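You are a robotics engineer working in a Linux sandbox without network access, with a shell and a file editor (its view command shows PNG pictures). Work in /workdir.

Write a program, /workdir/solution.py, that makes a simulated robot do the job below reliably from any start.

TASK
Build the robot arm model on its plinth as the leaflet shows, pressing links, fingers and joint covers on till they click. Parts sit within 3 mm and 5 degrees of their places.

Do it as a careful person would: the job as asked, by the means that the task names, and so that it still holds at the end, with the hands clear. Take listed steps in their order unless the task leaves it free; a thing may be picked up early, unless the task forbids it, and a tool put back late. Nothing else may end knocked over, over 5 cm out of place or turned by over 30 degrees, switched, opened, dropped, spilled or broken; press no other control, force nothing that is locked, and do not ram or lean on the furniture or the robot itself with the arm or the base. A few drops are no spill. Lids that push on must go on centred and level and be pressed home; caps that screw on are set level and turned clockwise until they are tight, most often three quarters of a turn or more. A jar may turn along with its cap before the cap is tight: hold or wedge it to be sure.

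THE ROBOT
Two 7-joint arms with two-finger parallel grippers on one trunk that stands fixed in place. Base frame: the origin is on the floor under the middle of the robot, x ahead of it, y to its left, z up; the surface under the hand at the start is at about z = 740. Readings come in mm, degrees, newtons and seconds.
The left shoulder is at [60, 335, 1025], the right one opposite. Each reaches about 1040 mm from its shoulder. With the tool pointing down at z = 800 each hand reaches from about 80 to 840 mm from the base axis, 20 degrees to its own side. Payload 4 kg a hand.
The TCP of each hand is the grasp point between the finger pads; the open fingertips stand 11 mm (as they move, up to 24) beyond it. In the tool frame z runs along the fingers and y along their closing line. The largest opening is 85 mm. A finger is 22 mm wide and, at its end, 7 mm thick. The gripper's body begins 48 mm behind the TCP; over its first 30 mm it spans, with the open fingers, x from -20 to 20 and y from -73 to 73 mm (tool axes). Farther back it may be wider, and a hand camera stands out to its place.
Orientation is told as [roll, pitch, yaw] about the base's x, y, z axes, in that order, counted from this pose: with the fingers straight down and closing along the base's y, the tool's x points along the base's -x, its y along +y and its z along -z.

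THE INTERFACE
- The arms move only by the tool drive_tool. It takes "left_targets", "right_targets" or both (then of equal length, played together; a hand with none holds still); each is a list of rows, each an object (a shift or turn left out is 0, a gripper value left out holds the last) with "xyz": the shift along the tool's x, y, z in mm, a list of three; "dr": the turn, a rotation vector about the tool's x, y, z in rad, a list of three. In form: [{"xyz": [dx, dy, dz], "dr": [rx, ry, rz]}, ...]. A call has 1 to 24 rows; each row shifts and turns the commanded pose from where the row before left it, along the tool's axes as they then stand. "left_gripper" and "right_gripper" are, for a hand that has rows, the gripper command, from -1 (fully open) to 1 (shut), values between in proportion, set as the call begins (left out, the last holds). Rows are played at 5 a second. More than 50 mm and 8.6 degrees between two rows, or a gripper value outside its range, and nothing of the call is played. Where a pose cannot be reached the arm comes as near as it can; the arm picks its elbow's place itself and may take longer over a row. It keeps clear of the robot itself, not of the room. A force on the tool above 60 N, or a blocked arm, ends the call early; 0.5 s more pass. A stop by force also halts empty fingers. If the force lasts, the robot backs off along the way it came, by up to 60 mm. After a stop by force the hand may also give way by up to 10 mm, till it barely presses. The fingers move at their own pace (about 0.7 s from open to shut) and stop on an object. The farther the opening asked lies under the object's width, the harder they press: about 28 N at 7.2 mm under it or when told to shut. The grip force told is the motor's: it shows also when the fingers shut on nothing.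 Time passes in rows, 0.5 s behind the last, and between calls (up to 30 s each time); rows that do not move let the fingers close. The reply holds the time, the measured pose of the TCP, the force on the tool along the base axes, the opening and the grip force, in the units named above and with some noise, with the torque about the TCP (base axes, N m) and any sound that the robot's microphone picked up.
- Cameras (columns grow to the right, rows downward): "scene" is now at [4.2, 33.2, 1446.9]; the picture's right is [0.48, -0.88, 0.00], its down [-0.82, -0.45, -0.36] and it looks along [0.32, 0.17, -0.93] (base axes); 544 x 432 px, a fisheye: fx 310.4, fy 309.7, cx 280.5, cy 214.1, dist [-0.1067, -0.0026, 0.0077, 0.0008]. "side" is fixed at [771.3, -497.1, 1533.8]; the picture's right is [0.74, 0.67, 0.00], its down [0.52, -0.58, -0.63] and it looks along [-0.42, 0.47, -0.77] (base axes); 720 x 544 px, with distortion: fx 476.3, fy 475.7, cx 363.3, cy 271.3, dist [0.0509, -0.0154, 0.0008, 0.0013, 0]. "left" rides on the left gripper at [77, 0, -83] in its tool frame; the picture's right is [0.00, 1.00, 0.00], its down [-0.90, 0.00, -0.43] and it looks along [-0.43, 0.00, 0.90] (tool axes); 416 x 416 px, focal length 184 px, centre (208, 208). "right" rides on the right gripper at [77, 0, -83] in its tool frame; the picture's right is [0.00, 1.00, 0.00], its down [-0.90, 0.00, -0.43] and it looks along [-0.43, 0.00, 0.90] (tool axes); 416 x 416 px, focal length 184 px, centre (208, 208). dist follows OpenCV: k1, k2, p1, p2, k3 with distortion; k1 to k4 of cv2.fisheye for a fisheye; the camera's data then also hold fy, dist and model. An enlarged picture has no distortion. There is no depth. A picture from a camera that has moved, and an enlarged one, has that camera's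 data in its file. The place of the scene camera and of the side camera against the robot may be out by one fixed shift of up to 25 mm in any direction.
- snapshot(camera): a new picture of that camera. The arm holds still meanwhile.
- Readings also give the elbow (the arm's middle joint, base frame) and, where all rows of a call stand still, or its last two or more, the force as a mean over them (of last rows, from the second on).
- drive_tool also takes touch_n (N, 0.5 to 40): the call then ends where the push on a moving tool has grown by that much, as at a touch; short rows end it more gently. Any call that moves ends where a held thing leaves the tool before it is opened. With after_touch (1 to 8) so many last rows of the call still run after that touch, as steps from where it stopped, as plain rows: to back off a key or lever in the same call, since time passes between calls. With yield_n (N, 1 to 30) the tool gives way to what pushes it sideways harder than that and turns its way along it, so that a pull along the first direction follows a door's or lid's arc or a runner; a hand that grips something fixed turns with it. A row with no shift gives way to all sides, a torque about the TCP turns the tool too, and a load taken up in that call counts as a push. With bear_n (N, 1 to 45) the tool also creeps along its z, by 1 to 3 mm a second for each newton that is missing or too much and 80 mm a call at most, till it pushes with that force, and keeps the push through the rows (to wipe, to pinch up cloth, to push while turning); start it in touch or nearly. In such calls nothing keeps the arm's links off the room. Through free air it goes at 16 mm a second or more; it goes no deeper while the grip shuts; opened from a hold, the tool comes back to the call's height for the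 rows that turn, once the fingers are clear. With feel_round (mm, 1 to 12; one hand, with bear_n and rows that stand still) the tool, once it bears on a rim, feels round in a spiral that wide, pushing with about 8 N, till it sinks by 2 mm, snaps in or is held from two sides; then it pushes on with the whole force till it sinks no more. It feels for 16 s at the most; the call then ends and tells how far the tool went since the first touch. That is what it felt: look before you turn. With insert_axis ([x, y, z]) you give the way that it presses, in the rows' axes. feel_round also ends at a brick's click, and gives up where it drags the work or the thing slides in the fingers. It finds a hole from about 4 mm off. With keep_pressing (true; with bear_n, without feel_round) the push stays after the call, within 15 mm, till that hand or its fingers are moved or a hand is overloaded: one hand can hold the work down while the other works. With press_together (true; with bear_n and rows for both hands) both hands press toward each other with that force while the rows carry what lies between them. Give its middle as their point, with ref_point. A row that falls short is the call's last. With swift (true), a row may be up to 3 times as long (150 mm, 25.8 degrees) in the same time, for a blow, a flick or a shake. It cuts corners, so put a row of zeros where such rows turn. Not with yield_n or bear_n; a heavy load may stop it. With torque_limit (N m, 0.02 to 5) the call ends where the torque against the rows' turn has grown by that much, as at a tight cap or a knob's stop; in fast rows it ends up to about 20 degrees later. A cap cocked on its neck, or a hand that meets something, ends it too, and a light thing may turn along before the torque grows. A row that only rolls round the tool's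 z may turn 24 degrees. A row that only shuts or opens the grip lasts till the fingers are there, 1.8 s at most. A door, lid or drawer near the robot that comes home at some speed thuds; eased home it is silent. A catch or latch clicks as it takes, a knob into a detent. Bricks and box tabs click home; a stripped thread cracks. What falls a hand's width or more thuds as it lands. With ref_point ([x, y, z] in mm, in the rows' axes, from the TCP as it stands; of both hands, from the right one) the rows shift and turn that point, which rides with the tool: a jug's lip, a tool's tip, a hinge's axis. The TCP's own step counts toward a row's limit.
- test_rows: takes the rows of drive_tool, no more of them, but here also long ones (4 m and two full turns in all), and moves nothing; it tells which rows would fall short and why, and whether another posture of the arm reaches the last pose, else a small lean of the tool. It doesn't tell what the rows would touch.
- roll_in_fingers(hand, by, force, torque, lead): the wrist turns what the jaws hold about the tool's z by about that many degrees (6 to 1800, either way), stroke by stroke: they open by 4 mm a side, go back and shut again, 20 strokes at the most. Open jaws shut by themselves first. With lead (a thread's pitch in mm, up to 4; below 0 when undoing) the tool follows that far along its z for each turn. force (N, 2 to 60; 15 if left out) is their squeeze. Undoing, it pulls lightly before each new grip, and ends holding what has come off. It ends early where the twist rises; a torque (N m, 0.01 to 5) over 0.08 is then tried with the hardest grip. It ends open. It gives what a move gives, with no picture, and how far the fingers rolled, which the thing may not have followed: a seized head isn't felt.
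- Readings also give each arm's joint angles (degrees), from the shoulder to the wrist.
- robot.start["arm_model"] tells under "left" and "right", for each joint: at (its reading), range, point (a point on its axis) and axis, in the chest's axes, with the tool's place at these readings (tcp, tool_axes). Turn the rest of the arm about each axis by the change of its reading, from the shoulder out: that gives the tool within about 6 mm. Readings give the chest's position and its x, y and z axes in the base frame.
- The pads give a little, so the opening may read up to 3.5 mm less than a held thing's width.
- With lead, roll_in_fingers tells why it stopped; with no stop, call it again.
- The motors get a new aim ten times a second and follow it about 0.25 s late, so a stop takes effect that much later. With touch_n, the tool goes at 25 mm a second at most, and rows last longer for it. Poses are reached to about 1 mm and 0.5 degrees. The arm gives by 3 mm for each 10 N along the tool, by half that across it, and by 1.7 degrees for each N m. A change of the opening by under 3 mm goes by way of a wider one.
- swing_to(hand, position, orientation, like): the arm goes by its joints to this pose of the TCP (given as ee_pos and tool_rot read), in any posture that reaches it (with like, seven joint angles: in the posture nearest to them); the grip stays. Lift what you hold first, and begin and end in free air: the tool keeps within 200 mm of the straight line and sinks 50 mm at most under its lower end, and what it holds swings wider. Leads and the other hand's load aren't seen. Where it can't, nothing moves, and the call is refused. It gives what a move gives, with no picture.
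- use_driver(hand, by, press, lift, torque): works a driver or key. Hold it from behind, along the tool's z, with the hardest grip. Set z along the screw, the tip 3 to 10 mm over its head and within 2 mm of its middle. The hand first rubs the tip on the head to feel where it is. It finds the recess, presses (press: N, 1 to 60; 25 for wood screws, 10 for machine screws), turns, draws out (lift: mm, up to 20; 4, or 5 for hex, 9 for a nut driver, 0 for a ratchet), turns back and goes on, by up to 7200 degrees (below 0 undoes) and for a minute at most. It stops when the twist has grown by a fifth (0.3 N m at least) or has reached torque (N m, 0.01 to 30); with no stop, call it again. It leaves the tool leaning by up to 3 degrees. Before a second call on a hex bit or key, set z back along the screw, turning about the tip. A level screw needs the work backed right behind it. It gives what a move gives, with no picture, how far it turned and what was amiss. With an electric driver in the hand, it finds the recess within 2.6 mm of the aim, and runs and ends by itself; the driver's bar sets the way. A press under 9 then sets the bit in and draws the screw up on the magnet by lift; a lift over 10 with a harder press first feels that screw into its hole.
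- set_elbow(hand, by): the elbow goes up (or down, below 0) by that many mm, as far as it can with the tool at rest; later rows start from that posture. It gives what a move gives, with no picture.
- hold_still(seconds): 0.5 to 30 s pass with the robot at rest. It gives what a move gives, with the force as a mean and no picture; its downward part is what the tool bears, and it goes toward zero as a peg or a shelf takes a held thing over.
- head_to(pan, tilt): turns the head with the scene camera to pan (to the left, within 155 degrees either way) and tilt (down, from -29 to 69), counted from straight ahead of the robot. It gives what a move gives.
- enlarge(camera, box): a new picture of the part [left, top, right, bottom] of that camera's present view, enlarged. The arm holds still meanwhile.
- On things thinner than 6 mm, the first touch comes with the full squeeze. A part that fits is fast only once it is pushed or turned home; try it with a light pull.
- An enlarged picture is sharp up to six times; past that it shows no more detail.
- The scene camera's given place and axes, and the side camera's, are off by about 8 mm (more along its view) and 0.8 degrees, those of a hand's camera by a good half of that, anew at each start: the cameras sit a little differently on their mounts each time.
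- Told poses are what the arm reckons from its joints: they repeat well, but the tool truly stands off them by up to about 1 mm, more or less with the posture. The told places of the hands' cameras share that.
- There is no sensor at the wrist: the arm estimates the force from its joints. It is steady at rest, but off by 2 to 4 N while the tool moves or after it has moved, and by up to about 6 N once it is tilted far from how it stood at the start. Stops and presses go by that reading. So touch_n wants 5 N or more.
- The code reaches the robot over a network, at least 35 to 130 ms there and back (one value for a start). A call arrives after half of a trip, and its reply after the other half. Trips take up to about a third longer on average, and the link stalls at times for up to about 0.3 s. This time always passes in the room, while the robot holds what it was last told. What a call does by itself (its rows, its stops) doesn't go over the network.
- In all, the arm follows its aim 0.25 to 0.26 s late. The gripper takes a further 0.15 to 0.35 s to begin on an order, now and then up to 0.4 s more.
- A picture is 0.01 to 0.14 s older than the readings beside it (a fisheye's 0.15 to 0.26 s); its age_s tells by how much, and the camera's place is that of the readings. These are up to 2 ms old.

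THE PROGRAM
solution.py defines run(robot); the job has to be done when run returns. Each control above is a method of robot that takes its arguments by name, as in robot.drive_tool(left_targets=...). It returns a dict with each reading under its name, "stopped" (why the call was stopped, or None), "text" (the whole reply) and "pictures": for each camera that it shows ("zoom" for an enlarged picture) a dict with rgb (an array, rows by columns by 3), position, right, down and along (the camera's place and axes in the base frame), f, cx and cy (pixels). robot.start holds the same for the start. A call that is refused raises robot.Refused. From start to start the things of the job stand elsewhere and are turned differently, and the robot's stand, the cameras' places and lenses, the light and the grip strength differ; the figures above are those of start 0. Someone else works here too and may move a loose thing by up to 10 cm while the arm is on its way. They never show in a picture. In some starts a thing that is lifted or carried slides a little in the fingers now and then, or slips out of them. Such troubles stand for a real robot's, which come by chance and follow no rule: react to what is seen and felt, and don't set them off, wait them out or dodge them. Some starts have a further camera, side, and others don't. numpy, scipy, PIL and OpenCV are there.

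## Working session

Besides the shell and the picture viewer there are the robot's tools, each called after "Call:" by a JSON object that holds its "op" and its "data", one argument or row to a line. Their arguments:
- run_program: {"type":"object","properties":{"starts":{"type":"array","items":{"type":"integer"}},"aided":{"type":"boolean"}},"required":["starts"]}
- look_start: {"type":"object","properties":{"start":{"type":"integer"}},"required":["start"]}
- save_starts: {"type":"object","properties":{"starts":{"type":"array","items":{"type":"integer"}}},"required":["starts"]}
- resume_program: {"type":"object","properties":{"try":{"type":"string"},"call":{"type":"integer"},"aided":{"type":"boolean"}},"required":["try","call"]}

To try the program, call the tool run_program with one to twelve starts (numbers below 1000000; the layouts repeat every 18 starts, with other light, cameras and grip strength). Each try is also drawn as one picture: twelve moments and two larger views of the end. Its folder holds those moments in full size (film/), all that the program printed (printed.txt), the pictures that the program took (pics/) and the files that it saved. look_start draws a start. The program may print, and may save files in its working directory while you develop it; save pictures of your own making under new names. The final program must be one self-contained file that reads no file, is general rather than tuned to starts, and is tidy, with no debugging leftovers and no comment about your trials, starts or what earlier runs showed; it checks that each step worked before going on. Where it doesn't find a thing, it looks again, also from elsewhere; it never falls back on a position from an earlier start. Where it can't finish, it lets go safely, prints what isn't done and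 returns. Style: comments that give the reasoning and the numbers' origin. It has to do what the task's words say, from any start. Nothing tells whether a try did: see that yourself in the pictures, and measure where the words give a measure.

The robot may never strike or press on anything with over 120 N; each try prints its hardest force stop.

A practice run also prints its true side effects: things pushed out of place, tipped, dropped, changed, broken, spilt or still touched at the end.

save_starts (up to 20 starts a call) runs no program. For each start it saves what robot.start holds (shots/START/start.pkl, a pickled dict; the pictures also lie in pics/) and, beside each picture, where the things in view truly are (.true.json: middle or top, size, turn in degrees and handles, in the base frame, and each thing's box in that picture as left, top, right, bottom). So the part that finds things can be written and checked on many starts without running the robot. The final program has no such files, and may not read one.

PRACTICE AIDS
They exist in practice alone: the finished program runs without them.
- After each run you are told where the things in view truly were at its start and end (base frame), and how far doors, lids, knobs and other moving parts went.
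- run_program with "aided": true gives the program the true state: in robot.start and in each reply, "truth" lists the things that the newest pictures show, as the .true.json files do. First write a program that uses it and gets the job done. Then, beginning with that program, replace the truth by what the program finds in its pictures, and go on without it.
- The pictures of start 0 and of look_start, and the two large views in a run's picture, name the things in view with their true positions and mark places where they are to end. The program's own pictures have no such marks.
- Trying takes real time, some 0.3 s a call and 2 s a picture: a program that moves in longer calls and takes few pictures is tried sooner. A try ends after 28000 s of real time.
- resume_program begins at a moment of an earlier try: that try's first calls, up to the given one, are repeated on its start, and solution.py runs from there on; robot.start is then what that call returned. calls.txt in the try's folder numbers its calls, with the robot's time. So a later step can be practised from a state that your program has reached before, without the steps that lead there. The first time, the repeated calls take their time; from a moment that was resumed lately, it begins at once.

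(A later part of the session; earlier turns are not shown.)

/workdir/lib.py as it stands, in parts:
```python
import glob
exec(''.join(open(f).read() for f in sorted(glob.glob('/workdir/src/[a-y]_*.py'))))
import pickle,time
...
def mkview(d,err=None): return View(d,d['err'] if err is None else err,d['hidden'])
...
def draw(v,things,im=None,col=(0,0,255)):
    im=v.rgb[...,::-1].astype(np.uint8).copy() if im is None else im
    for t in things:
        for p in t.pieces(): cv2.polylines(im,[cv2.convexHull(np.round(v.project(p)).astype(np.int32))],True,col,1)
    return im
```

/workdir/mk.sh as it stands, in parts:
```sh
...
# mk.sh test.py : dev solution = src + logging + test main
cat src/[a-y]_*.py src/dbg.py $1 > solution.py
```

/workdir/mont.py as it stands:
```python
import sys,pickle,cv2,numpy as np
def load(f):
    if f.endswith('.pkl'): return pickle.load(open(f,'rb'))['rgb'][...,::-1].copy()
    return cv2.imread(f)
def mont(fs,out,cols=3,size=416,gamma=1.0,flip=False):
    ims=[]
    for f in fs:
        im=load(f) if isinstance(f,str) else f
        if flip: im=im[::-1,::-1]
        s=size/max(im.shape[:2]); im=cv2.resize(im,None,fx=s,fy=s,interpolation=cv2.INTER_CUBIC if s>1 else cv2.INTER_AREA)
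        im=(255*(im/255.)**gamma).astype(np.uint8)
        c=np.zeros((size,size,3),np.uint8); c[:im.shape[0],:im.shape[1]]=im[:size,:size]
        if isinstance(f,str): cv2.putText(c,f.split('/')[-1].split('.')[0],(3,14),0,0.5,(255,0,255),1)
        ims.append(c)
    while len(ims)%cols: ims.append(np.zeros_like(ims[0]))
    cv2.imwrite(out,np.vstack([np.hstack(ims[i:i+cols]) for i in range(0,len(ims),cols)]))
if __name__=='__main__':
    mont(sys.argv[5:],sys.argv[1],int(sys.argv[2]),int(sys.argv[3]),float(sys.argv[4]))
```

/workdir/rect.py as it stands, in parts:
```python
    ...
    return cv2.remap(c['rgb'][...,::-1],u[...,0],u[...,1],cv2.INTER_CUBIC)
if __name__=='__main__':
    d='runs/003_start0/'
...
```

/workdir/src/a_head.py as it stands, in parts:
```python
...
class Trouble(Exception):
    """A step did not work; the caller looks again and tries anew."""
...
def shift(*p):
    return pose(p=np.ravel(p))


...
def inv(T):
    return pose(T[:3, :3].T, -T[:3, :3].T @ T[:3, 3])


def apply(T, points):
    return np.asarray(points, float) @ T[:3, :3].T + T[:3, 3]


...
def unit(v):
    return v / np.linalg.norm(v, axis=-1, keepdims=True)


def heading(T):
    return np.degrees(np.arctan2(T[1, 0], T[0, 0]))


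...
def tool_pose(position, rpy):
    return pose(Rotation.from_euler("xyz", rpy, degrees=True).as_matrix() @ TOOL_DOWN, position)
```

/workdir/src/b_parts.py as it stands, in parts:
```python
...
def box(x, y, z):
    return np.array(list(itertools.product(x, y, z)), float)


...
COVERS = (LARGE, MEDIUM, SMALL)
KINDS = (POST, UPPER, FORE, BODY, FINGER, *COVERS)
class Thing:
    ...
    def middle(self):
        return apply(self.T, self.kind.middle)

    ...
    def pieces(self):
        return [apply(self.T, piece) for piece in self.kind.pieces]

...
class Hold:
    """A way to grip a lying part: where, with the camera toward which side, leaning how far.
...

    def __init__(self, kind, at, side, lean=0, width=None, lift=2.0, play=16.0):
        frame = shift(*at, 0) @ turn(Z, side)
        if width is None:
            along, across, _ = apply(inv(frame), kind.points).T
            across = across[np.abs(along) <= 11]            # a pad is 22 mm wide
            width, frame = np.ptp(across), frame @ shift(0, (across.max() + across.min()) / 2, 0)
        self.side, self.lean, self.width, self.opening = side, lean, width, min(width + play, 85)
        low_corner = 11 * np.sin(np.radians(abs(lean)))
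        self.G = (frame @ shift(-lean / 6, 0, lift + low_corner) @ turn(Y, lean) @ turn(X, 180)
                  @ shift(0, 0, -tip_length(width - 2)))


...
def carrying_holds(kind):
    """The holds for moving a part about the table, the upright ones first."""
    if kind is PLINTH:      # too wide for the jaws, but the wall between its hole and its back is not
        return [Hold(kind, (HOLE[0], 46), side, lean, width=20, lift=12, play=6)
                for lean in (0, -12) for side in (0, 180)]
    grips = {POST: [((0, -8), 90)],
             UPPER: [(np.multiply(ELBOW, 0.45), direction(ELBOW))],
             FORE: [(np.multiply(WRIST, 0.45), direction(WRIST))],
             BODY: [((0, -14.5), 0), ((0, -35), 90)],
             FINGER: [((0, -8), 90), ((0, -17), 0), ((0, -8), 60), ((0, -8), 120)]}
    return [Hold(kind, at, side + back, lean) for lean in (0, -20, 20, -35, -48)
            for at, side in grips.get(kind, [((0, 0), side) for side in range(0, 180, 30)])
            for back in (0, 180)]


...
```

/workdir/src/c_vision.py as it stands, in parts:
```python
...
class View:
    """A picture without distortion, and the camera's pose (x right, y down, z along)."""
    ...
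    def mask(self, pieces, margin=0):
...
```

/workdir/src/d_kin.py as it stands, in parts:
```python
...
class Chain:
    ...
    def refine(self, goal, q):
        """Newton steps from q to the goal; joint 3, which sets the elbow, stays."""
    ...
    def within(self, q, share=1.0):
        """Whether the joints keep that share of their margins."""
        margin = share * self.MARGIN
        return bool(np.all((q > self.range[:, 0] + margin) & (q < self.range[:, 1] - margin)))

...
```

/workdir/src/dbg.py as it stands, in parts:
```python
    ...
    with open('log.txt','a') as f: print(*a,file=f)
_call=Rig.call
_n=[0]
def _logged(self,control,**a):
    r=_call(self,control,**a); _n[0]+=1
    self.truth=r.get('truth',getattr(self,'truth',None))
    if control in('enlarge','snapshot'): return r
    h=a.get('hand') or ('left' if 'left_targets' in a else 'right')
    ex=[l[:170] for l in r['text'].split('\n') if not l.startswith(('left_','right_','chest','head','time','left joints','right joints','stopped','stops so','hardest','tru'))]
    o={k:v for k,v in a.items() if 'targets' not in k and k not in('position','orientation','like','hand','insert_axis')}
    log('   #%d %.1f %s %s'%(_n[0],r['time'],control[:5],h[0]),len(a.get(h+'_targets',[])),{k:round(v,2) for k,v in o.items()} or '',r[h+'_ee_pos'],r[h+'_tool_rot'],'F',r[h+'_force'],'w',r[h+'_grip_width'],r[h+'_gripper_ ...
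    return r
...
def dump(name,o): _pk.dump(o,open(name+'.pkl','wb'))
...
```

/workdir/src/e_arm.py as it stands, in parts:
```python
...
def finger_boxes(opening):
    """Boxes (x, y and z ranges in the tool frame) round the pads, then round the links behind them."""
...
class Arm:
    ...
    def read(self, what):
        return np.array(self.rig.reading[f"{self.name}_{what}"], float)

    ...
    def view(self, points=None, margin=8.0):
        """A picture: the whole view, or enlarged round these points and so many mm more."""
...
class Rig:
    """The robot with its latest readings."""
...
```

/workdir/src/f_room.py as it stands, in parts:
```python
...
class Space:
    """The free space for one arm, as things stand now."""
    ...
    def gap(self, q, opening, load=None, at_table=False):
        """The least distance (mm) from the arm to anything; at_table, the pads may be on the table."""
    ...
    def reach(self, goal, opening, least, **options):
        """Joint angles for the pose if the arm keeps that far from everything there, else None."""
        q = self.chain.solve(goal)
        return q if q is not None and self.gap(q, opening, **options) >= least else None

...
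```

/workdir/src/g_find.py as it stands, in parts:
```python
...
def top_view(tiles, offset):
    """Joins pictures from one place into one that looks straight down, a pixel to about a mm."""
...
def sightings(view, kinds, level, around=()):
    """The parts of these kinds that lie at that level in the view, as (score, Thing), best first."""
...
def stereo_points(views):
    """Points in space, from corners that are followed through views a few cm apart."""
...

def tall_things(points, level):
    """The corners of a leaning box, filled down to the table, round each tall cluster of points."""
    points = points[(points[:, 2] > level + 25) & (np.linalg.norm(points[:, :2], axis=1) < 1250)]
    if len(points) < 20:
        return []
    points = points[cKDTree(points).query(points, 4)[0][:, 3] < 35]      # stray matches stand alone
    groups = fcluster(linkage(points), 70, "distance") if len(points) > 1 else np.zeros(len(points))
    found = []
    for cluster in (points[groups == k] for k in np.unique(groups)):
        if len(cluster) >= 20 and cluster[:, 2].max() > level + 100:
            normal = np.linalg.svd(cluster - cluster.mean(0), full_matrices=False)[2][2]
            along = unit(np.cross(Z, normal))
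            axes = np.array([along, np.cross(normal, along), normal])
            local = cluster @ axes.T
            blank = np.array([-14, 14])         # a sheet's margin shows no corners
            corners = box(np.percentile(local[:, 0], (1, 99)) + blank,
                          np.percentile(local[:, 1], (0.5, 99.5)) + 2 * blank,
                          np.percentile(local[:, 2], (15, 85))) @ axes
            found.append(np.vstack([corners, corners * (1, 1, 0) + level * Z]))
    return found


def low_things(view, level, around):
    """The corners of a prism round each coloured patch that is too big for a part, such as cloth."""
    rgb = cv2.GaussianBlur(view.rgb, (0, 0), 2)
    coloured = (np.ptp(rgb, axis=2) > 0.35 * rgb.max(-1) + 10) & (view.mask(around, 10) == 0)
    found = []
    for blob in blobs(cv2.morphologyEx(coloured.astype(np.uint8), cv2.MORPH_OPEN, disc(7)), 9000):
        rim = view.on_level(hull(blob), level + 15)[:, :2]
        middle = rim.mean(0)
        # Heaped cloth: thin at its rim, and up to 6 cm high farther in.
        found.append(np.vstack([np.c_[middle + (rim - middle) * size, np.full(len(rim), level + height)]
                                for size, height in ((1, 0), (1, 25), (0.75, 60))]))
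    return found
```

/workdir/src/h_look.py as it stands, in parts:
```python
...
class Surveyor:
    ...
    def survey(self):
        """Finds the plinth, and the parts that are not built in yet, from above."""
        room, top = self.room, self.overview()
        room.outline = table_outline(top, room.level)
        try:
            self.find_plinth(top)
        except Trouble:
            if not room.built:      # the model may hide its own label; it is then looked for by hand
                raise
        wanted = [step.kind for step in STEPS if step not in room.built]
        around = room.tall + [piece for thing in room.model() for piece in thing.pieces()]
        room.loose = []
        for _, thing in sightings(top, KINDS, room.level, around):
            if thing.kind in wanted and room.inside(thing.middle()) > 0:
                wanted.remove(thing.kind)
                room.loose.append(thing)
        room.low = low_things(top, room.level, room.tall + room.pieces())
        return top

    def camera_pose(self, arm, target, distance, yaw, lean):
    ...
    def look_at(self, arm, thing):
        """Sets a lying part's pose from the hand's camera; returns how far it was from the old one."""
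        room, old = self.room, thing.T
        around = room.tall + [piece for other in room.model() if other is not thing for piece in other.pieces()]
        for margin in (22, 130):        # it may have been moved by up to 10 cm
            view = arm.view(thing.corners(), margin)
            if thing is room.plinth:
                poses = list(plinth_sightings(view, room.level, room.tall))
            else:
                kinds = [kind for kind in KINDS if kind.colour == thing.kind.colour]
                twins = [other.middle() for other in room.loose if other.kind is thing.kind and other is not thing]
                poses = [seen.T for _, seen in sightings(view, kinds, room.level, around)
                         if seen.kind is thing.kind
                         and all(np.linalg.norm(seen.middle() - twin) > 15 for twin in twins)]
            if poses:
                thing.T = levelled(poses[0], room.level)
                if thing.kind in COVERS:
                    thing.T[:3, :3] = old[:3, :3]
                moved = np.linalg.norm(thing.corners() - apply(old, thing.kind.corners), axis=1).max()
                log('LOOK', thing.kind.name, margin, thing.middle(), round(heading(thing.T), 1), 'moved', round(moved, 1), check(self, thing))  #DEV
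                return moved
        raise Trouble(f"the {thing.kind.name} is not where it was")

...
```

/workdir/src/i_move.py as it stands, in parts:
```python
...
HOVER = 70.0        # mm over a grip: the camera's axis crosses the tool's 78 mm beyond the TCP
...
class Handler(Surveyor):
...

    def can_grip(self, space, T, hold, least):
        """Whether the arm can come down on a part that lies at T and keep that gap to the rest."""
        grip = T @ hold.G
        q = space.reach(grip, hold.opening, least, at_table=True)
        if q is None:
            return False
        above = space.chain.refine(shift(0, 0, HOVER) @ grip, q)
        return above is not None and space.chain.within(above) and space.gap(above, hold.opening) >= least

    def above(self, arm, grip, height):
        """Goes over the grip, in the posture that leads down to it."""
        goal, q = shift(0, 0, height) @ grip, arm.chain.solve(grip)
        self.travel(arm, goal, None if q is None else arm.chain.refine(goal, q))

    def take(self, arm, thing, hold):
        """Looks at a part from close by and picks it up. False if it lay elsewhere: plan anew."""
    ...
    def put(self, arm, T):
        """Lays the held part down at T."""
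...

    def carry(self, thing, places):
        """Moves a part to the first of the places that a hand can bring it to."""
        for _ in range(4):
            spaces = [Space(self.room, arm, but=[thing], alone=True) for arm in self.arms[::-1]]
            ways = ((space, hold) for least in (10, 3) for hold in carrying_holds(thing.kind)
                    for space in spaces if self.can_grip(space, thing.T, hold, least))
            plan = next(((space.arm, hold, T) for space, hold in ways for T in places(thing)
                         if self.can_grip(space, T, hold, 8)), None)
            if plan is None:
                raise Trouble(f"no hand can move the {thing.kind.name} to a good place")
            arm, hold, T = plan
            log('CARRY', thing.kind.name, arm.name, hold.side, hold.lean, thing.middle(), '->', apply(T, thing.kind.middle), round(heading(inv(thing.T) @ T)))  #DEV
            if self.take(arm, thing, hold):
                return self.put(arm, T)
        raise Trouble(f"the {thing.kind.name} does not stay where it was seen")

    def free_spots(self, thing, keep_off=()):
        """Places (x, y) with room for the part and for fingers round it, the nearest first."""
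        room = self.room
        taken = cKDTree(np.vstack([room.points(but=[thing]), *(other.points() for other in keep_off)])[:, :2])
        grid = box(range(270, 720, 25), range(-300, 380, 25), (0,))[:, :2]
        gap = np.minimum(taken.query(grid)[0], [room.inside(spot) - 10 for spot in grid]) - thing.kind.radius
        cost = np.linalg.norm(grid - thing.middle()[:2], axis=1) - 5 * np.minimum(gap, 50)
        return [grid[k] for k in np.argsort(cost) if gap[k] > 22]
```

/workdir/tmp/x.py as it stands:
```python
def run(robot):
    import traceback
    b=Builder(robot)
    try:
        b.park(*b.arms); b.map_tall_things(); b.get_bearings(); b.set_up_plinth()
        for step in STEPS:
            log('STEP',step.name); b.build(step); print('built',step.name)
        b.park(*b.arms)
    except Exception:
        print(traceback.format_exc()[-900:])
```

Call:
{"op": "run_program", "data": {
  "starts": [0],
  "aided": true
}}

```text
start 0: the program ran to its end; ended at 214 s after 107 calls; force stops 0; side effects: none; picture: runs/010_start0/film.png
truly, at the start (base frame, mm): model plinth middle [476.0, 7.0, 753.0], turned -89.0 degrees; shoulder post middle [599.0, -57.0, 755.0], turned 15.0 degrees; upper arm link middle [349.0, 302.0, 753.0], turned -47.0 degrees; forearm link middle [330.0, 85.0, 752.0], turned -136.0 degrees; gripper body middle [302.0, -147.0, 751.0], turned 51.0 degrees; gripper finger middle [690.0, -250.0, 746.0], turned -21.0 degrees; gripper finger middle [346.0, -299.0, 746.0], turned -86.0 degrees; large joint cover middle [250.0, -321.0, 746.0], turned 21.0 degrees; medium joint cover middle [457.0, -121.0, 746.0], turned 99.0 degrees; small joint cover middle [481.0, -234.0, 746.0], turned -62.0 degrees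; robot model leaflet middle [765.0, 7.0, 873.0], turned -92.0 degrees
truly, at the end (base frame, mm): model plinth middle [517.0, -14.0, 767.0], turned -179.0 degrees; shoulder post middle [601.0, -56.0, 755.0], turned 14.0 degrees; upper arm link middle [349.0, 302.0, 753.0], turned -47.0 degrees; forearm link middle [330.0, 85.0, 752.0], turned -136.0 degrees; gripper body middle [302.0, -147.0, 751.0], turned 51.0 degrees; gripper finger middle [690.0, -250.0, 746.0], turned -21.0 degrees; gripper finger middle [346.0, -299.0, 746.0], turned -86.0 degrees; large joint cover middle [250.0, -321.0, 746.0], turned 21.0 degrees; medium joint cover middle [457.0, -121.0, 746.0], turned 99.0 degrees; small joint cover middle [481.0, -234.0, 746.0], turned -62.0 degrees; robot model leaflet middle [765.0, 7.0, 873.0], turned -92.0 degrees
Traceback (most recent call last):
  File "solution.py", line 1522, in run
    b.park(*b.arms); b.map_tall_things(); b.get_bearings(); b.set_up_plinth()
                                                            ~~~~~~~~~~~~~~~^^
  File "solution.py", line 1371, in set_up_plinth
    self.carry(self.room.plinth, lambda _: [self.site])
    ~~~~~~~~~~^^^^^^^^^^^^^^^^^^^^^^^^^^^^^^^^^^^^^^^^^
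  File "solution.py", line 1261, in carry
    return self.put(arm, T)
           ~~~~~~~~^^^^^^^^
  File "solution.py", line 1245, in put
    self.look_at(arm, thing)
    ~~~~~~~~~~~~^^^^^^^^^^^^
  File "solution.py", line 1139, in look_at
    raise Trouble(f"the {thing.kind.name} is not where it was")
<run_path>.Trouble: the plinth is not where it was
```

```bash
cd /workdir; grep -v '^   #' runs/010_start0/log.txt; tail -n 22 runs/010_start0/log.txt | cut -c1-260; wc -l solution.py
```

```text
CAL right [-0.79 -0.39  7.17] [0.1  0.18 0.18] level 739.9623505450252 miss [0.2  0.45]
CAL left [-3.62 -0.43  1.32] [-0.27 -0.56  0.28] level 739.9378699531303 miss [0.18 0.38]
BEARINGS [ 0.15 14.72 -4.13] 739.9378699531303
SITE [515.   -15.   739.94] 180.0
CARRY plinth right 0 0 [475.46   7.17 753.14] -> [515.   -15.   752.94] -91
LOOK plinth 130 [475.57   7.32 752.94] -89.3 moved 0.4 TRUTH d [-0.43  0.32] yaw -89.0 tilt 0
   #74 157.5 swing l 0  [413.8, 6.2, 891.7] [0.0, 0.6, -0.2] F [2.2, 2.5, -1.8] w 85.1 0.0 q [15, 40, -45, 92, 31, 62, 112]  
   #75 158.5 drive l 2  [413.5, 6.2, 891.4] [0.0, 0.5, -0.1] F [2.8, 3.1, -2.2] w 85.1 0.1 q [15, 40, -45, 92, 31, 62, 112]  
CAL left [-3.62 -0.43  1.32] [-0.27 -0.56  0.28] level 739.9378699531303 miss [0.18 0.38]
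   #77 160.9 swing l 0  [476.1, 225.9, 984.5] [0.5, -0.3, 45.9] F [1.7, 1.4, 0.0] w 85.1 0.0 q [-16, 26, -44, 93, 19, 69, 102]  
   #78 163.2 swing l 0  [419.7, 400.7, 1060.1] [-0.2, 0.1, 90.0] F [2.0, -1.2, 0.2] w 85.1 0.0 q [-47, 12, -44, 94, 8, 77, 92]  
BEARINGS [ 0.15 14.72 -4.13] 739.9378699531303
SITE [515.   -15.   739.94] 180.0
CARRY plinth right 0 0 [475.46   7.17 753.14] -> [515.   -15.   752.94] -91
   #91 174.9 swing r 0  [537.2, -232.4, 980.3] [-0.4, 0.5, -179.0] F [-1.1, -2.0, 0.3] w 85.1 0.1 q [-14, 33, -43, 83, 23, 72, -30]  
   #92 181.8 swing r 0  [521.3, 25.3, 845.8] [0.1, 0.0, 91.0] F [-0.6, -0.4, 0.7] w 85.1 0.0 q [18, 54, -41, 71, 35, 67, -149]  
   #93 183.4 drive r 1 {'right_gripper': 0.39} [521.2, 25.9, 845.9] [-0.3, 0.0, 90.6] F [-1.3, -0.2, 0.4] w 25.6 0.1 q [18, 54, -40, 72, 35, 67, -150]  
LOOK plinth 130 [475.57   7.32 752.94] -89.3 moved 0.4 TRUTH d [-0.43  0.32] yaw -89.0 tilt 0
   #96 185.3 drive r 4  [520.9, 26.0, 805.6] [-0.1, 0.1, 90.6] F [-0.5, -0.2, 0.2] w 25.6 0.1 q [19, 57, -40, 73, 37, 62, -152]  
   #97 187.3 drive r 2 {'touch_n': 9} [521.1, 25.9, 776.0] [-0.1, 0.1, 90.7] F [-1.3, 0.0, 0.5] w 25.6 0.0 q [19, 59, -38, 74, 38, 59, -152]  
   #98 188.6 drive r 1 {'right_gripper': 1.0} [521.4, 25.9, 776.1] [-0.1, 0.1, 90.7] F [-0.4, -0.7, 0.8] w 19.5 27.6 q [19, 59, -38, 74, 38, 59, -152]  
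   #99 190.2 drive r 4  [521.7, 25.7, 820.8] [-0.1, 0.1, 90.7] F [-0.8, -0.5, -7.7] w 19.5 27.6 q [18, 56, -40, 72, 37, 64, -151]  
   #100 206.2 swing r 0  [533.0, -61.1, 930.9] [-0.2, 0.2, 0.1] F [-0.8, -1.1, -7.0] w 19.5 27.6 q [7, 45, -45, 74, 31, 74, 128]  
   #101 207.6 swing r 0  [533.0, -61.2, 820.7] [-0.2, 0.0, -0.1] F [-1.0, -0.5, -5.4] w 19.5 27.2 q [6, 53, -44, 82, 40, 61, 121]  
   #102 208.9 drive r 3  [533.0, -60.4, 793.3] [0.5, -0.4, 0.1] F [-4.0, -1.9, 12.1] w 19.5 27.5 q [7, 55, -43, 84, 42, 57, 120]  
   #103 210.0 drive r 2 {'touch_n': 9} [532.9, -60.8, 793.7] [0.8, -0.2, 0.3] F [-3.0, -1.1, -0.7] w 19.5 27.7 q [6, 55, -43, 84, 42, 57, 120] stopped in row 2 (right hand): the force on the tool changed by as much as was asked; the commanded pose now l 
   #104 212.0 drive r 1 {'right_gripper': 0.39} [532.9, -60.8, 793.7] [0.8, -0.3, 0.3] F [-1.3, -1.7, 0.5] w 26.4 0.1 q [6, 55, -43, 84, 42, 57, 120]  
   #105 213.5 drive r 4  [533.6, -60.5, 863.0] [0.9, -0.3, 0.3] F [-0.3, -0.7, 0.9] w 26.4 0.1 q [5, 50, -46, 80, 37, 65, 124]  
1527 solution.py
```

View /workdir/runs/010_start0/film.png

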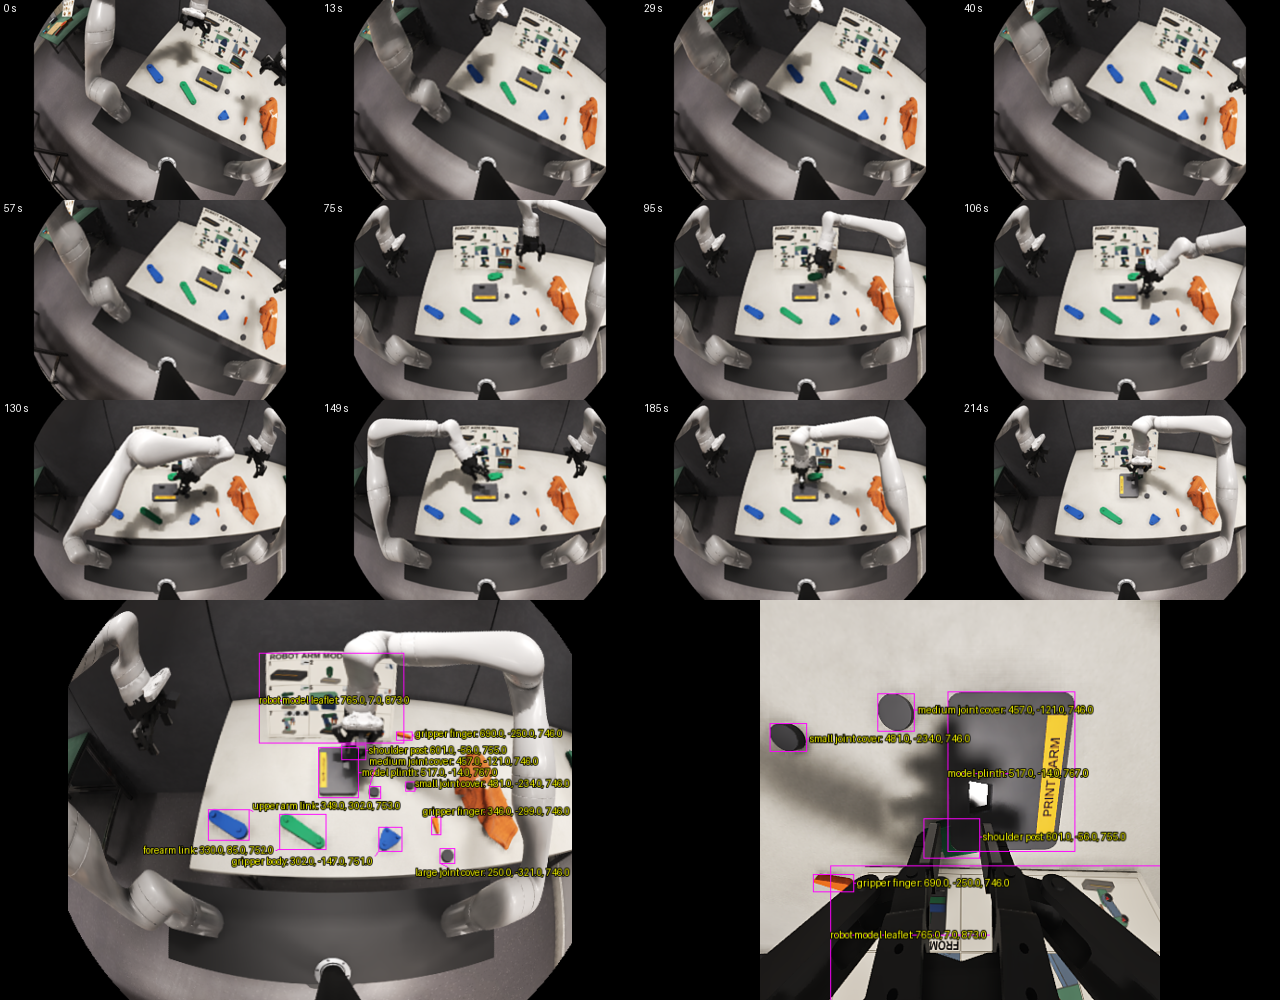

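```bash
cd /workdir; cat >> lib.py <<'E'
import json
def loadpic(f):
    f=f[:-4] if f.endswith('.png') else f
    d=json.load(open(f+'.json')); d['rgb']=cv2.imread(f+'.png')[...,::-1].copy(); return d
def log(*a): print(*a)
def check(*a): return ''
def show(*a): pass
E
ls runs/010_start0/pics | grep png | tr '\n' ' '; cat runs/010_start0/pics/085_zoom.json; cat > tmp/t.py <<'E'
import sys; sys.path.insert(0,'/workdir')
from lib import *
d=pickle.load(open(f'runs/009_start0/data.pkl','rb'))
tall=tall_things(np.vstack([stereo_points([mkview(v) for v in d[h]]) for h in ('left','right')]),740)
print(tall)
top=top_view([loadpic('runs/010_start0/pics/%03d_zoom'%k) for k in range(85,91)],(0,14.7,-4))
S=sightings(top,KINDS,740,tall)
print([(t.kind.name,round(s,2)) for s,t in S])
im=draw(top,[s[1] for s in S]); im[top.mask(tall)>0]//=2
cv2.imwrite('tmp/a.png',im)
E
python3 tmp/t.py
```

```text
000_left.png 000_right.png 000_scene.png 000_side.png 009_left.png 011_left.png 013_left.png 016_left.png 026_right.png 028_right.png 030_right.png 033_right.png 040_zoom.png 041_zoom.png 042_zoom.png 043_zoom.png 044_zoom.png 045_zoom.png 051_zoom.png 052_zoom.png 057_zoom.png 062_zoom.png 068_zoom.png 071_zoom.png 080_zoom.png 081_zoom.png 086_zoom.png 090_zoom.png 095_zoom.png 099_zoom.png 102_zoom.png 103_zoom.png 104_zoom.png 105_zoom.png 106_zoom.png 107_zoom.png 108_zoom.png 109_zoom.png 110_zoom.png 111_zoom.png 112_zoom.png 113_zoom.png 118_zoom.png 119_zoom.png 132_zoom.png 133_zoom.png [array([[ 671.95,  215.48,  739.76],
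       [ 663.38,  215.83,  744.77],
       [ 839.76,  208.61, 1026.98],
       [ 831.19,  208.96, 1031.99],
       [ 655.18, -194.12,  739.76],
       [ 646.61, -193.77,  744.77],
       [ 822.99, -200.99, 1026.98],
       [ 814.42, -200.64, 1031.99],
       [ 671.95,  215.48,  740.  ],
       [ 663.38,  215.83,  740.  ],
       [ 839.76,  208.61,  740.  ],
       [ 831.19,  208.96,  740.  ],
       [ 655.18, -194.12,  740.  ],
       [ 646.61, -193.77,  740.  ],
       [ 822.99, -200.99,  740.  ],
       [ 814.42, -200.64,  740.  ]])]cat: runs/010_start0/pics/085_zoom.json: No such file or directory
Traceback (most recent call last):
  File "/workdir/tmp/t.py", line 6, in <module>
    top=top_view([loadpic('runs/010_start0/pics/%03d_zoom'%k) for k in range(85,91)],(0,14.7,-4))
                  ~~~~~~~^^^^^^^^^^^^^^^^^^^^^^^^^^^^^^^^^^^^
  File "/workdir/lib.py", line 28, in loadpic
    d=json.load(open(f+'.json')); d['rgb']=cv2.imread(f+'.png')[...,::-1].copy(); return d
                ~~~~^^^^^^^^^^^
FileNotFoundError: [Errno 2] No such file or directory: 'runs/010_start0/pics/085_zoom.json'
```

```bash
cd /workdir; sed -i 's/range(85,91)/range(108,114)/' tmp/t.py; sed -i '/^print(tall)/d' tmp/t.py; python3 tmp/t.py; head -c 1500 runs/010_start0/calls.txt | tail -n 8 | cut -c1-150
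```

```text
[('finger', np.float64(0.95)), ('shoulder post', np.float64(0.95)), ('forearm', np.float64(0.95)), ('gripper body', np.float64(0.95)), ('finger', np.float64(0.94)), ('upper arm', np.float64(0.93)), ('large cover', np.float64(0.88)), ('medium cover', np.float64(0.84)), ('small cover', np.float64(0.81))]
70 148.7 s swing_to
71 153.2 s swing_to
72 154.2 s drive_tool
73 154.4 s enlarge
74 157.5 s swing_to
75 158.5 s drive_tool
76 158.6 s enlarge
77 160.9 s swing_to
```

View /workdir/tmp/a.png

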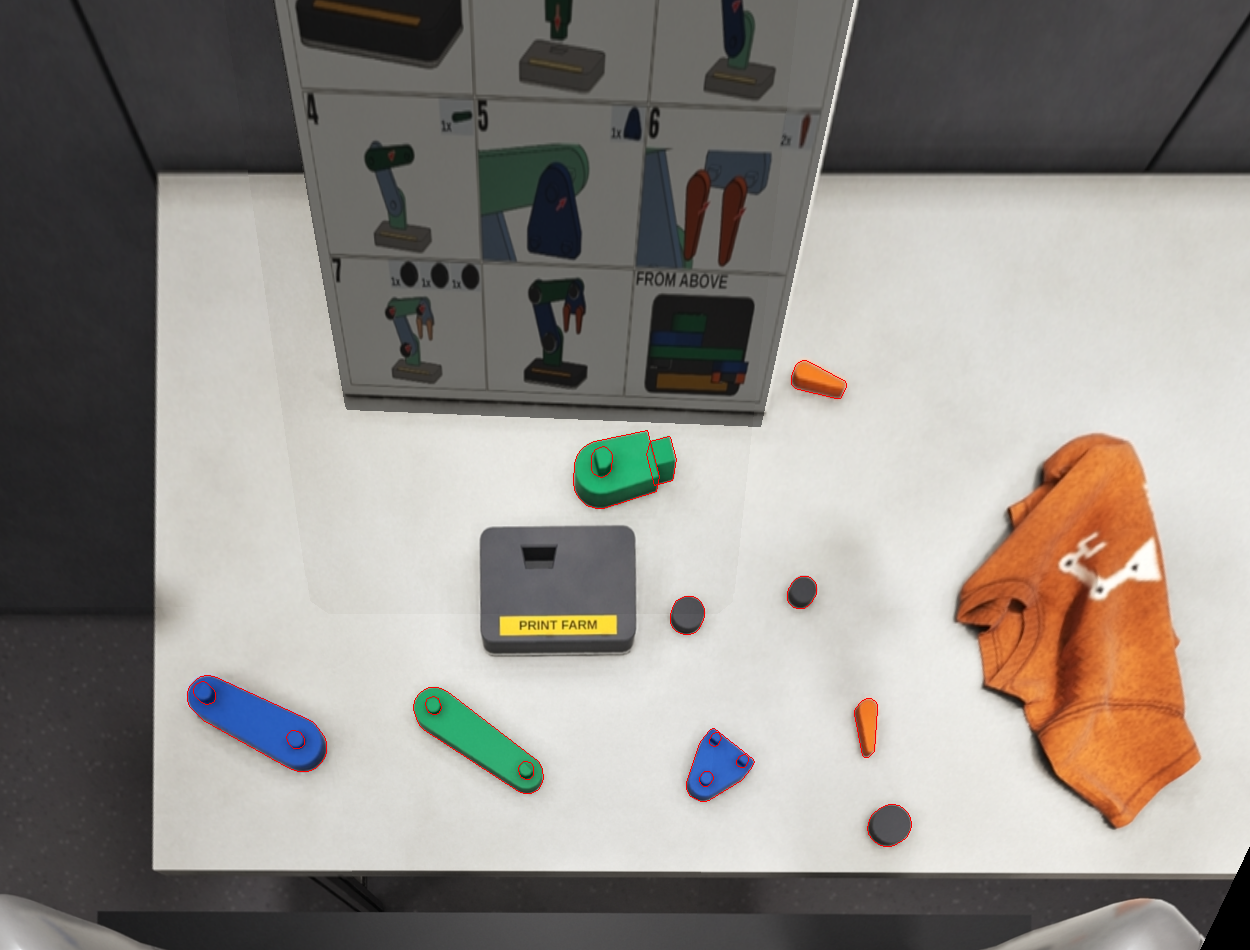

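```bash
cd /workdir; df -h . | tail -1; du -sh runs/010_start0; cat > tmp/t.py <<'E'
import sys; sys.path.insert(0,'/workdir')
from lib import *
P=lambda k,n: loadpic('runs/010_start0/pics/%03d_%s'%(k,n))
hid=lambda v: v
s=pickle.load(open('shots/0/start.pkl','rb'))
mount=inv(tool_pose(s['left_ee_pos'],s['left_tool_rot']))@View(s['pictures']['left']).told
def V(d):
    v=View(d); v.hidden=[apply(v.told@inv(mount),box(*r)) for r in finger_boxes(85)]; return v
A=stereo_points([V(P(k,'left')) for k in (9,11,13,16)]); B=stereo_points([V(P(k,'right')) for k in (26,28,30,33)])
print(len(A),len(B))
tall=tall_things(np.vstack([A,B]),740); print([t[:8] for t in tall])
for Q in (A,B): print([t[:8:2] for t in tall_things(Q,740)])
E
python3 tmp/t.py
```

```text
/dev/vda        252G  1.7G   80G   3% /
17M	runs/010_start0
261 319
[array([[ 649.1 ,  214.92,  707.03],
       [ 637.88,  215.41,  713.97],
       [ 844.95,  206.43, 1024.21],
       [ 833.73,  206.91, 1031.15],
       [ 631.39, -193.5 ,  707.03],
       [ 620.17, -193.02,  713.97],
       [ 827.23, -202.  , 1024.21],
       [ 816.02, -201.51, 1031.15]])]
[array([[ 655.01, -200.83,  747.68],
       [ 815.31, -208.18, 1031.53],
       [ 673.97,  212.92,  747.68],
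       [ 834.26,  205.58, 1031.53]])]
[array([[ 613.48, -191.53,  716.27],
       [ 816.23, -199.68, 1029.28],
       [ 628.3 ,  177.24,  716.27],
       [ 831.05,  169.1 , 1029.28]])]
```

```bash
cd /workdir; python3 - <<'E'
s=open('src/g_find.py').read()
a=s.index('def tall_things'); b=s.index('def low_things')
s=s[:a]+'''def tall_things(points, level):
    """The corners of a leaning box, filled down to the table, round each tall cluster of points."""
    points = points[(points[:, 2] > level + 50) & (np.linalg.norm(points[:, :2], axis=1) < 1250)]
    if len(points) < 20:
        return []
    points = points[cKDTree(points).query(points, 4)[0][:, 3] < 35]      # stray matches stand alone
    groups = fcluster(linkage(points), 70, "distance") if len(points) > 1 else np.zeros(len(points))
    found = []
    for cluster in (points[groups == k] for k in np.unique(groups)):
        if len(cluster) < 20 or np.percentile(cluster[:, 2], 90) < level + 100:
            continue
        normal = np.linalg.svd(cluster - cluster.mean(0), full_matrices=False)[2][2]
        along = unit(np.cross(Z, normal))
        up = np.cross(normal, along)
        axes = np.array([along, up * np.sign(up[2]), normal])
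        local = cluster @ axes.T
        blank = 14          # the margin of a sheet shows no corners
        corners = box(np.percentile(local[:, 0], (1, 99)) + (-blank, blank),
                      [np.percentile(local[:, 1], 99.5) + 2 * blank],
                      np.percentile(local[:, 2], (15, 85))) @ axes
        foot = corners - np.outer(corners[:, 2] - level, axes[1] / max(axes[1, 2], 0.7))
        found.append(np.vstack([corners, foot, corners * (1, 1, 0) + level * Z]))
    return found


'''+s[b:]
open('src/g_find.py','w').write(s)

s=open('src/i_move.py').read()
a=s.index("    def can_grip"); b=s.index("    def above")
s=s[:a]+'''    def grip_posture(self, space, T, hold, least):
        """The joint angles for coming down on a part at T with that gap to all else, or None."""
        grip = T @ hold.G
        q = space.reach(grip, hold.opening, least, at_table=True)
        above = None if q is None else space.chain.refine(shift(0, 0, HOVER) @ grip, q)
        if above is not None and space.chain.within(above, 0.7) and space.gap(above, hold.opening) >= least:
            return q
        return None

    def can_grip(self, *arguments):
        return self.grip_posture(*arguments) is not None

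'''+s[b:]
a=s.index("    def carry("); b=s.index("    def free_spots")
s=s[:a]+'''    def plan_carry(self, thing, places):
        """An arm, a hold and a place: as early a place as can be, with the wrist turning little."""
        spaces = [Space(self.room, arm, but=[thing], alone=True) for arm in self.arms]
        for least in (10, 3):
            for lean, holds in itertools.groupby(carrying_holds(thing.kind), lambda hold: abs(hold.lean)):
                picks = [(space, hold, q) for hold in holds for space in spaces
                         if (q := self.grip_posture(space, thing.T, hold, least)) is not None]
                for T in itertools.islice(places, 60) if picks else ():
                    ways = [(np.abs(q - end).max() - 2 * min(space.gap(q, hold.opening, at_table=True), 15)
                             + 5 * holds_rank, space.arm, hold)
                            for holds_rank, (space, hold, q) in enumerate(picks)
                            if (end := self.grip_posture(space, T, hold, 8)) is not None]
                    if ways:
                        return *min(ways, key=lambda way: way[0])[1:], T
        raise Trouble(f"no hand can move the {thing.kind.name} to a good place")

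    def carry(self, thing, places):
        """Moves a part to one of places(thing)."""
        for _ in range(4):
            arm, hold, T = self.plan_carry(thing, places)
            log('CARRY', thing.kind.name, arm.name, hold.side, hold.lean, thing.middle(), '->', apply(T, thing.kind.middle), round(heading(inv(thing.T) @ T)))  #DEV
            if self.take(arm, thing, hold):
                return self.put(arm, T)
        raise Trouble(f"the {thing.kind.name} does not stay where it was seen")

'''+s[b:]
s=s.replace("itertools.islice(places, 60)","itertools.islice(places(thing), 300)")
s=s.replace('''                    ways = [(np.abs(q - end).max() - 2 * min(space.gap(q, hold.opening, at_table=True), 15)
                             + 5 * holds_rank, space.arm, hold)
                            for holds_rank, (space, hold, q) in enumerate(picks)
''','''                    ways = [(np.abs(q - end).max() + 100 * hold.rank, space.arm, hold) for space, hold, q in picks
''').replace("for lean, holds in","for _, holds in")
open('src/i_move.py','w').write(s)

s=open('src/b_parts.py').read()
s=s.replace("width=None, lift=2.0, play=16.0):","width=None, lift=2.0, play=16.0, rank=0):")
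s=s.replace("        low_corner = 11","        self.rank = rank        # the lower, the safer\n        low_corner = 11")
s=s.replace('''    return [Hold(kind, at, side + back, lean) for lean in (0, -20, 20, -35, -48)
            for at, side in grips.get(kind, [((0, 0), side) for side in range(0, 180, 30)])
            for back in (0, 180)]''','''    grips = grips.get(kind, [((0, 0), side) for side in range(0, 180, 30)])
    return [Hold(kind, at, side + back, lean, rank=rank * (kind not in COVERS))
            for lean in (0, -20, 20, -35, -48) for rank, (at, side) in enumerate(grips) for back in (0, 180)]''')
open('src/b_parts.py','w').write(s)

s=open('src/h_look.py').read()
s=s.replace("        room.low = low_things(top, room.level, room.tall + room.pieces())\n","        room.low = low_things(top, room.level, room.tall + room.pieces())\n        log('SURVEY', [(t.kind.name, *t.middle()[:2].round().tolist()) for t in room.loose], 'MISSING', [k.name for k in wanted], len(room.tall), len(room.low))  #DEV\n")
s=s.replace("            view = arm.view(thing.corners(), margin)\n            if thing is room.plinth:","            view = arm.view(thing.corners(), margin)\n            if thing is room.plinth:")
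open('src/h_look.py','w').write(s)

s=open('src/dbg.py').read()
s=s.replace("    r=_call(self,control,**a); _n[0]+=1\n","""    try: r=_call(self,control,**a)
    except self.robot.Refused as e:
        log('   REFUSED',control,e); _rec(control,a,str(e)); raise
    _n[0]+=1; _rec(control,a,r)
""")
s=s.replace("_call=Rig.call","""def _rec(control,a,r):
    if isinstance(r,dict): r=dict(r,pictures={k:dict(p,rgb=cv2.imencode('.png',np.ascontiguousarray(p['rgb']))[1]) for k,p in (r.get('pictures') or {}).items()})
    with open('rec.pkl','ab') as f: _pk.dump((control,a,r),f)
_init=Rig.__init__
def _init2(self,robot):
    _rec('start',{},robot.start); _init(self,robot)
Rig.__init__=_init2
_call=Rig.call""")
open('src/dbg.py','w').write(s)
E
cat > replay.py <<'E'
"""replay.py RUN [main.py]: runs src offline on a run's recorded replies, till the calls differ."""
import sys,pickle,os,cv2,numpy as np,glob
class End(BaseException): pass
class Replay:
    class Refused(Exception): pass
    def __init__(s,run,stop=None):
        s.recs=[]; s.stop=stop
        with open(run+'/rec.pkl','rb') as f:
            while True:
                try: s.recs.append(pickle.load(f))
                except EOFError: break
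        s.start=s.dec(s.recs[0][2]); s.k=0
    def dec(s,r): return dict(r,pictures={k:dict(p,rgb=cv2.imdecode(p['rgb'],1)) for k,p in r['pictures'].items()})
    def __getattr__(s,name):
        def f(**a):
            s.k+=1
            if s.k>=len(s.recs) or s.recs[s.k][0]!=name or s.k==s.stop: raise End('call %d: %s vs %s'%(s.k,name,s.recs[s.k][0] if s.k<len(s.recs) else 'end'))
            r=s.recs[s.k][2]
            if isinstance(r,str): raise s.Refused(r)
            return s.dec(r)
        return f
def replay(run,main=None,stop=None):
    R=Replay(os.path.abspath(run),stop)
    src=''.join(open(f).read() for f in sorted(glob.glob('/workdir/src/[a-y]_*.py')))+open('/workdir/src/dbg.py').read()+open(main or '/workdir/tmp/x.py').read()
    os.system('rm -rf /tmp/rp; mkdir -p /tmp/rp'); os.chdir('/tmp/rp'); open('s.py','w').write(src)
    g={'__name__':'s'}; exec(compile(src,'/tmp/rp/s.py','exec'),g); g['_rec']=lambda *a:None
    fr={}
    try: g['run'](R)
    except End as e:
        print('END',e); tb=e.__traceback__
        while tb: fr[tb.tb_frame.f_code.co_name]=dict(tb.tb_frame.f_locals); tb=tb.tb_next
    os.chdir('/workdir'); return g,fr
if __name__=='__main__': replay(*sys.argv[1:])
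E
python3 tmp/t.py; ./mk.sh tmp/x.py
```

```text
261 319
[array([[ 839.08,  207.54, 1027.1 ],
       [ 830.06,  207.89, 1032.3 ],
       [ 823.51, -201.49, 1027.1 ],
       [ 814.49, -201.15, 1032.3 ],
       [ 674.01,  213.83,  740.  ],
       [ 662.  ,  214.29,  740.  ],
       [ 658.44, -195.21,  740.  ],
       [ 646.43, -194.75,  740.  ]])]
[array([[ 841.03,  205.37, 1027.66],
       [ 822.26, -209.19, 1027.66],
       [ 678.37,  212.74,  740.  ],
       [ 659.6 , -201.82,  740.  ]])]
[array([[ 814.05, -198.9 , 1031.96],
       [ 824.35,  170.36, 1031.96],
       [ 644.28, -194.17,  740.  ],
       [ 654.58,  175.09,  740.  ]])]
```

Call:
{"op": "run_program", "data": {
  "starts": [0],
  "aided": true
}}

```text
start 0: the program ran to its end; ended at 180 s after 97 calls; force stops 0; side effects: model plinth is still touched; picture: runs/011_start0/film.png
truly, at the start (base frame, mm): model plinth middle [476.0, 7.0, 753.0], turned -89.0 degrees; shoulder post middle [599.0, -57.0, 755.0], turned 15.0 degrees; upper arm link middle [349.0, 302.0, 753.0], turned -47.0 degrees; forearm link middle [330.0, 85.0, 752.0], turned -136.0 degrees; gripper body middle [302.0, -147.0, 751.0], turned 51.0 degrees; gripper finger middle [690.0, -250.0, 746.0], turned -21.0 degrees; gripper finger middle [346.0, -299.0, 746.0], turned -86.0 degrees; large joint cover middle [250.0, -321.0, 746.0], turned 21.0 degrees; medium joint cover middle [457.0, -121.0, 746.0], turned 99.0 degrees; small joint cover middle [481.0, -234.0, 746.0], turned -62.0 degrees; robot model leaflet middle [765.0, 7.0, 873.0], turned -92.0 degrees
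truly, at the end (base frame, mm): model plinth middle [476.0, 7.0, 753.0], turned -89.0 degrees; shoulder post middle [599.0, -57.0, 755.0], turned 15.0 degrees; upper arm link middle [349.0, 302.0, 753.0], turned -47.0 degrees; forearm link middle [330.0, 85.0, 752.0], turned -136.0 degrees; gripper body middle [302.0, -147.0, 751.0], turned 51.0 degrees; gripper finger middle [690.0, -250.0, 746.0], turned -21.0 degrees; gripper finger middle [346.0, -299.0, 746.0], turned -86.0 degrees; large joint cover middle [250.0, -321.0, 746.0], turned 21.0 degrees; medium joint cover middle [457.0, -121.0, 746.0], turned 99.0 degrees; small joint cover middle [481.0, -234.0, 746.0], turned -62.0 degrees; robot model leaflet middle [765.0, 7.0, 873.0], turned -92.0 degrees
Traceback (most recent call last):
  File "solution.py", line 1547, in run
    b.park(*b.arms); b.map_tall_things(); b.get_bearings(); b.set_up_plinth()
                                                            ~~~~~~~~~~~~~~~^^
  File "solution.py", line 1386, in set_up_plinth
    self.carry(self.room.plinth, lambda _: [self.site])
    ~~~~~~~~~~^^^^^^^^^^^^^^^^^^^^^^^^^^^^^^^^^^^^^^^^^
  File "solution.py", line 1275, in carry
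    if self.take(arm, thing, hold):
       ~~~~~~~~~^^^^^^^^^^^^^^^^^^
  File "solution.py", line 1216, in take
    raise Trouble(f"the fingers met something on the way down to the {thing.kind.name}")
<run_path>.Trouble: the fingers met something on the way down to the plinth
```

```bash
cd /workdir; grep -v '^   #' runs/011_start0/log.txt; tail -n 8 runs/011_start0/log.txt | cut -c1-200; f=$(ls runs/011_start0/pics/*zoom.png | tail -2); python3 mont.py tmp/a.png 3 500 0.7 $f $(ls runs/011_start0/film/* | tail -1); ls runs/011_start0/film
```

```text
SURVEY [('finger', 347.0, -314.0), ('shoulder post', 600.0, -72.0), ('gripper body', 304.0, -161.0), ('forearm', 332.0, 71.0), ('finger', 690.0, -266.0), ('upper arm', 352.0, 288.0), ('large cover', 250.0, -336.0), ('medium cover', 459.0, -136.0), ('small cover', 481.0, -250.0)] MISSING [] 1 1
CAL right [-0.57 -0.25  7.18] [0.17 0.12 0.17] level 739.990868846883 miss [0.21 0.51]
CAL left [-4.33 -0.55  1.51] [-0.28 -0.37  0.27] level 739.7551125349436 miss [0.16 0.39]
SURVEY [('finger', 345.0, -297.0), ('forearm', 330.0, 85.0), ('shoulder post', 598.0, -57.0), ('gripper body', 302.0, -146.0), ('upper arm', 350.0, 301.0), ('finger', 686.0, -250.0), ('large cover', 249.0, -319.0), ('medium cover', 456.0, -121.0), ('small cover', 479.0, -233.0)] MISSING [] 1 1
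BEARINGS [ 0.15 14.82 -4.28] 739.7551125349436
SITE [545.    75.   739.76] 180.0
CARRY plinth right 180 0 [475.51   7.26 752.94] -> [545.    75.   752.76] -91
LOOK plinth 130 [475.05  11.54 752.76] -89.3 moved 4.4 TRUTH d [-0.95  4.54] yaw -89.0 tilt 0
SITE [545.    75.   739.76] 180.0
CARRY plinth right 180 0 [475.51   7.26 752.94] -> [545.    75.   752.76] -91
   #91 172.2 swing r 0  [537.7, -231.6, 979.8] [0.2, 0.3, -89.0] F [-0.5, -0.6, 0.0] w 85.1 0.1 q [-15, 34, -44, 82, 24, 73, 60]  
   #92 174.8 swing r 0  [521.4, 26.1, 845.6] [-0.1, 0.0, -89.6] F [-0.6, -1.6, 0.3] w 85.1 0.0 q [17, 56, -45, 71, 39, 69, 28]  
   #93 176.4 drive r 1 {'right_gripper': 0.39} [521.7, 25.9, 845.7] [-0.1, 0.0, -89.6] F [-0.6, -1.2, 0.2] w 25.6 0.0 q [17, 56, -45, 71, 39, 69, 28]  
LOOK plinth 130 [475.05  11.54 752.76] -89.3 moved 4.4 TRUTH d [-0.95  4.54] yaw -89.0 tilt 0
   #96 178.3 drive r 4  [521.0, 30.1, 806.0] [0.0, 0.0, -89.1] F [-0.1, -0.7, -0.3] w 25.6 0.0 q [18, 58, -43, 72, 40, 64, 27]  
   #97 180.2 drive r 2 {'touch_n': 9} [520.9, 29.8, 788.5] [-0.1, 0.0, -89.1] F [-0.9, -3.3, 1.5] w 25.9 0.2 q [18, 60, -42, 73, 41, 62, 26] stopped in row 1 (right hand): the force on the tool change
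00_0s.png
01_13s.png
02_29s.png
03_40s.png
04_52s.png
05_75s.png
06_89s.png
07_106s.png
08_123s.png
09_137s.png
10_166s.png
11_180s.png
```

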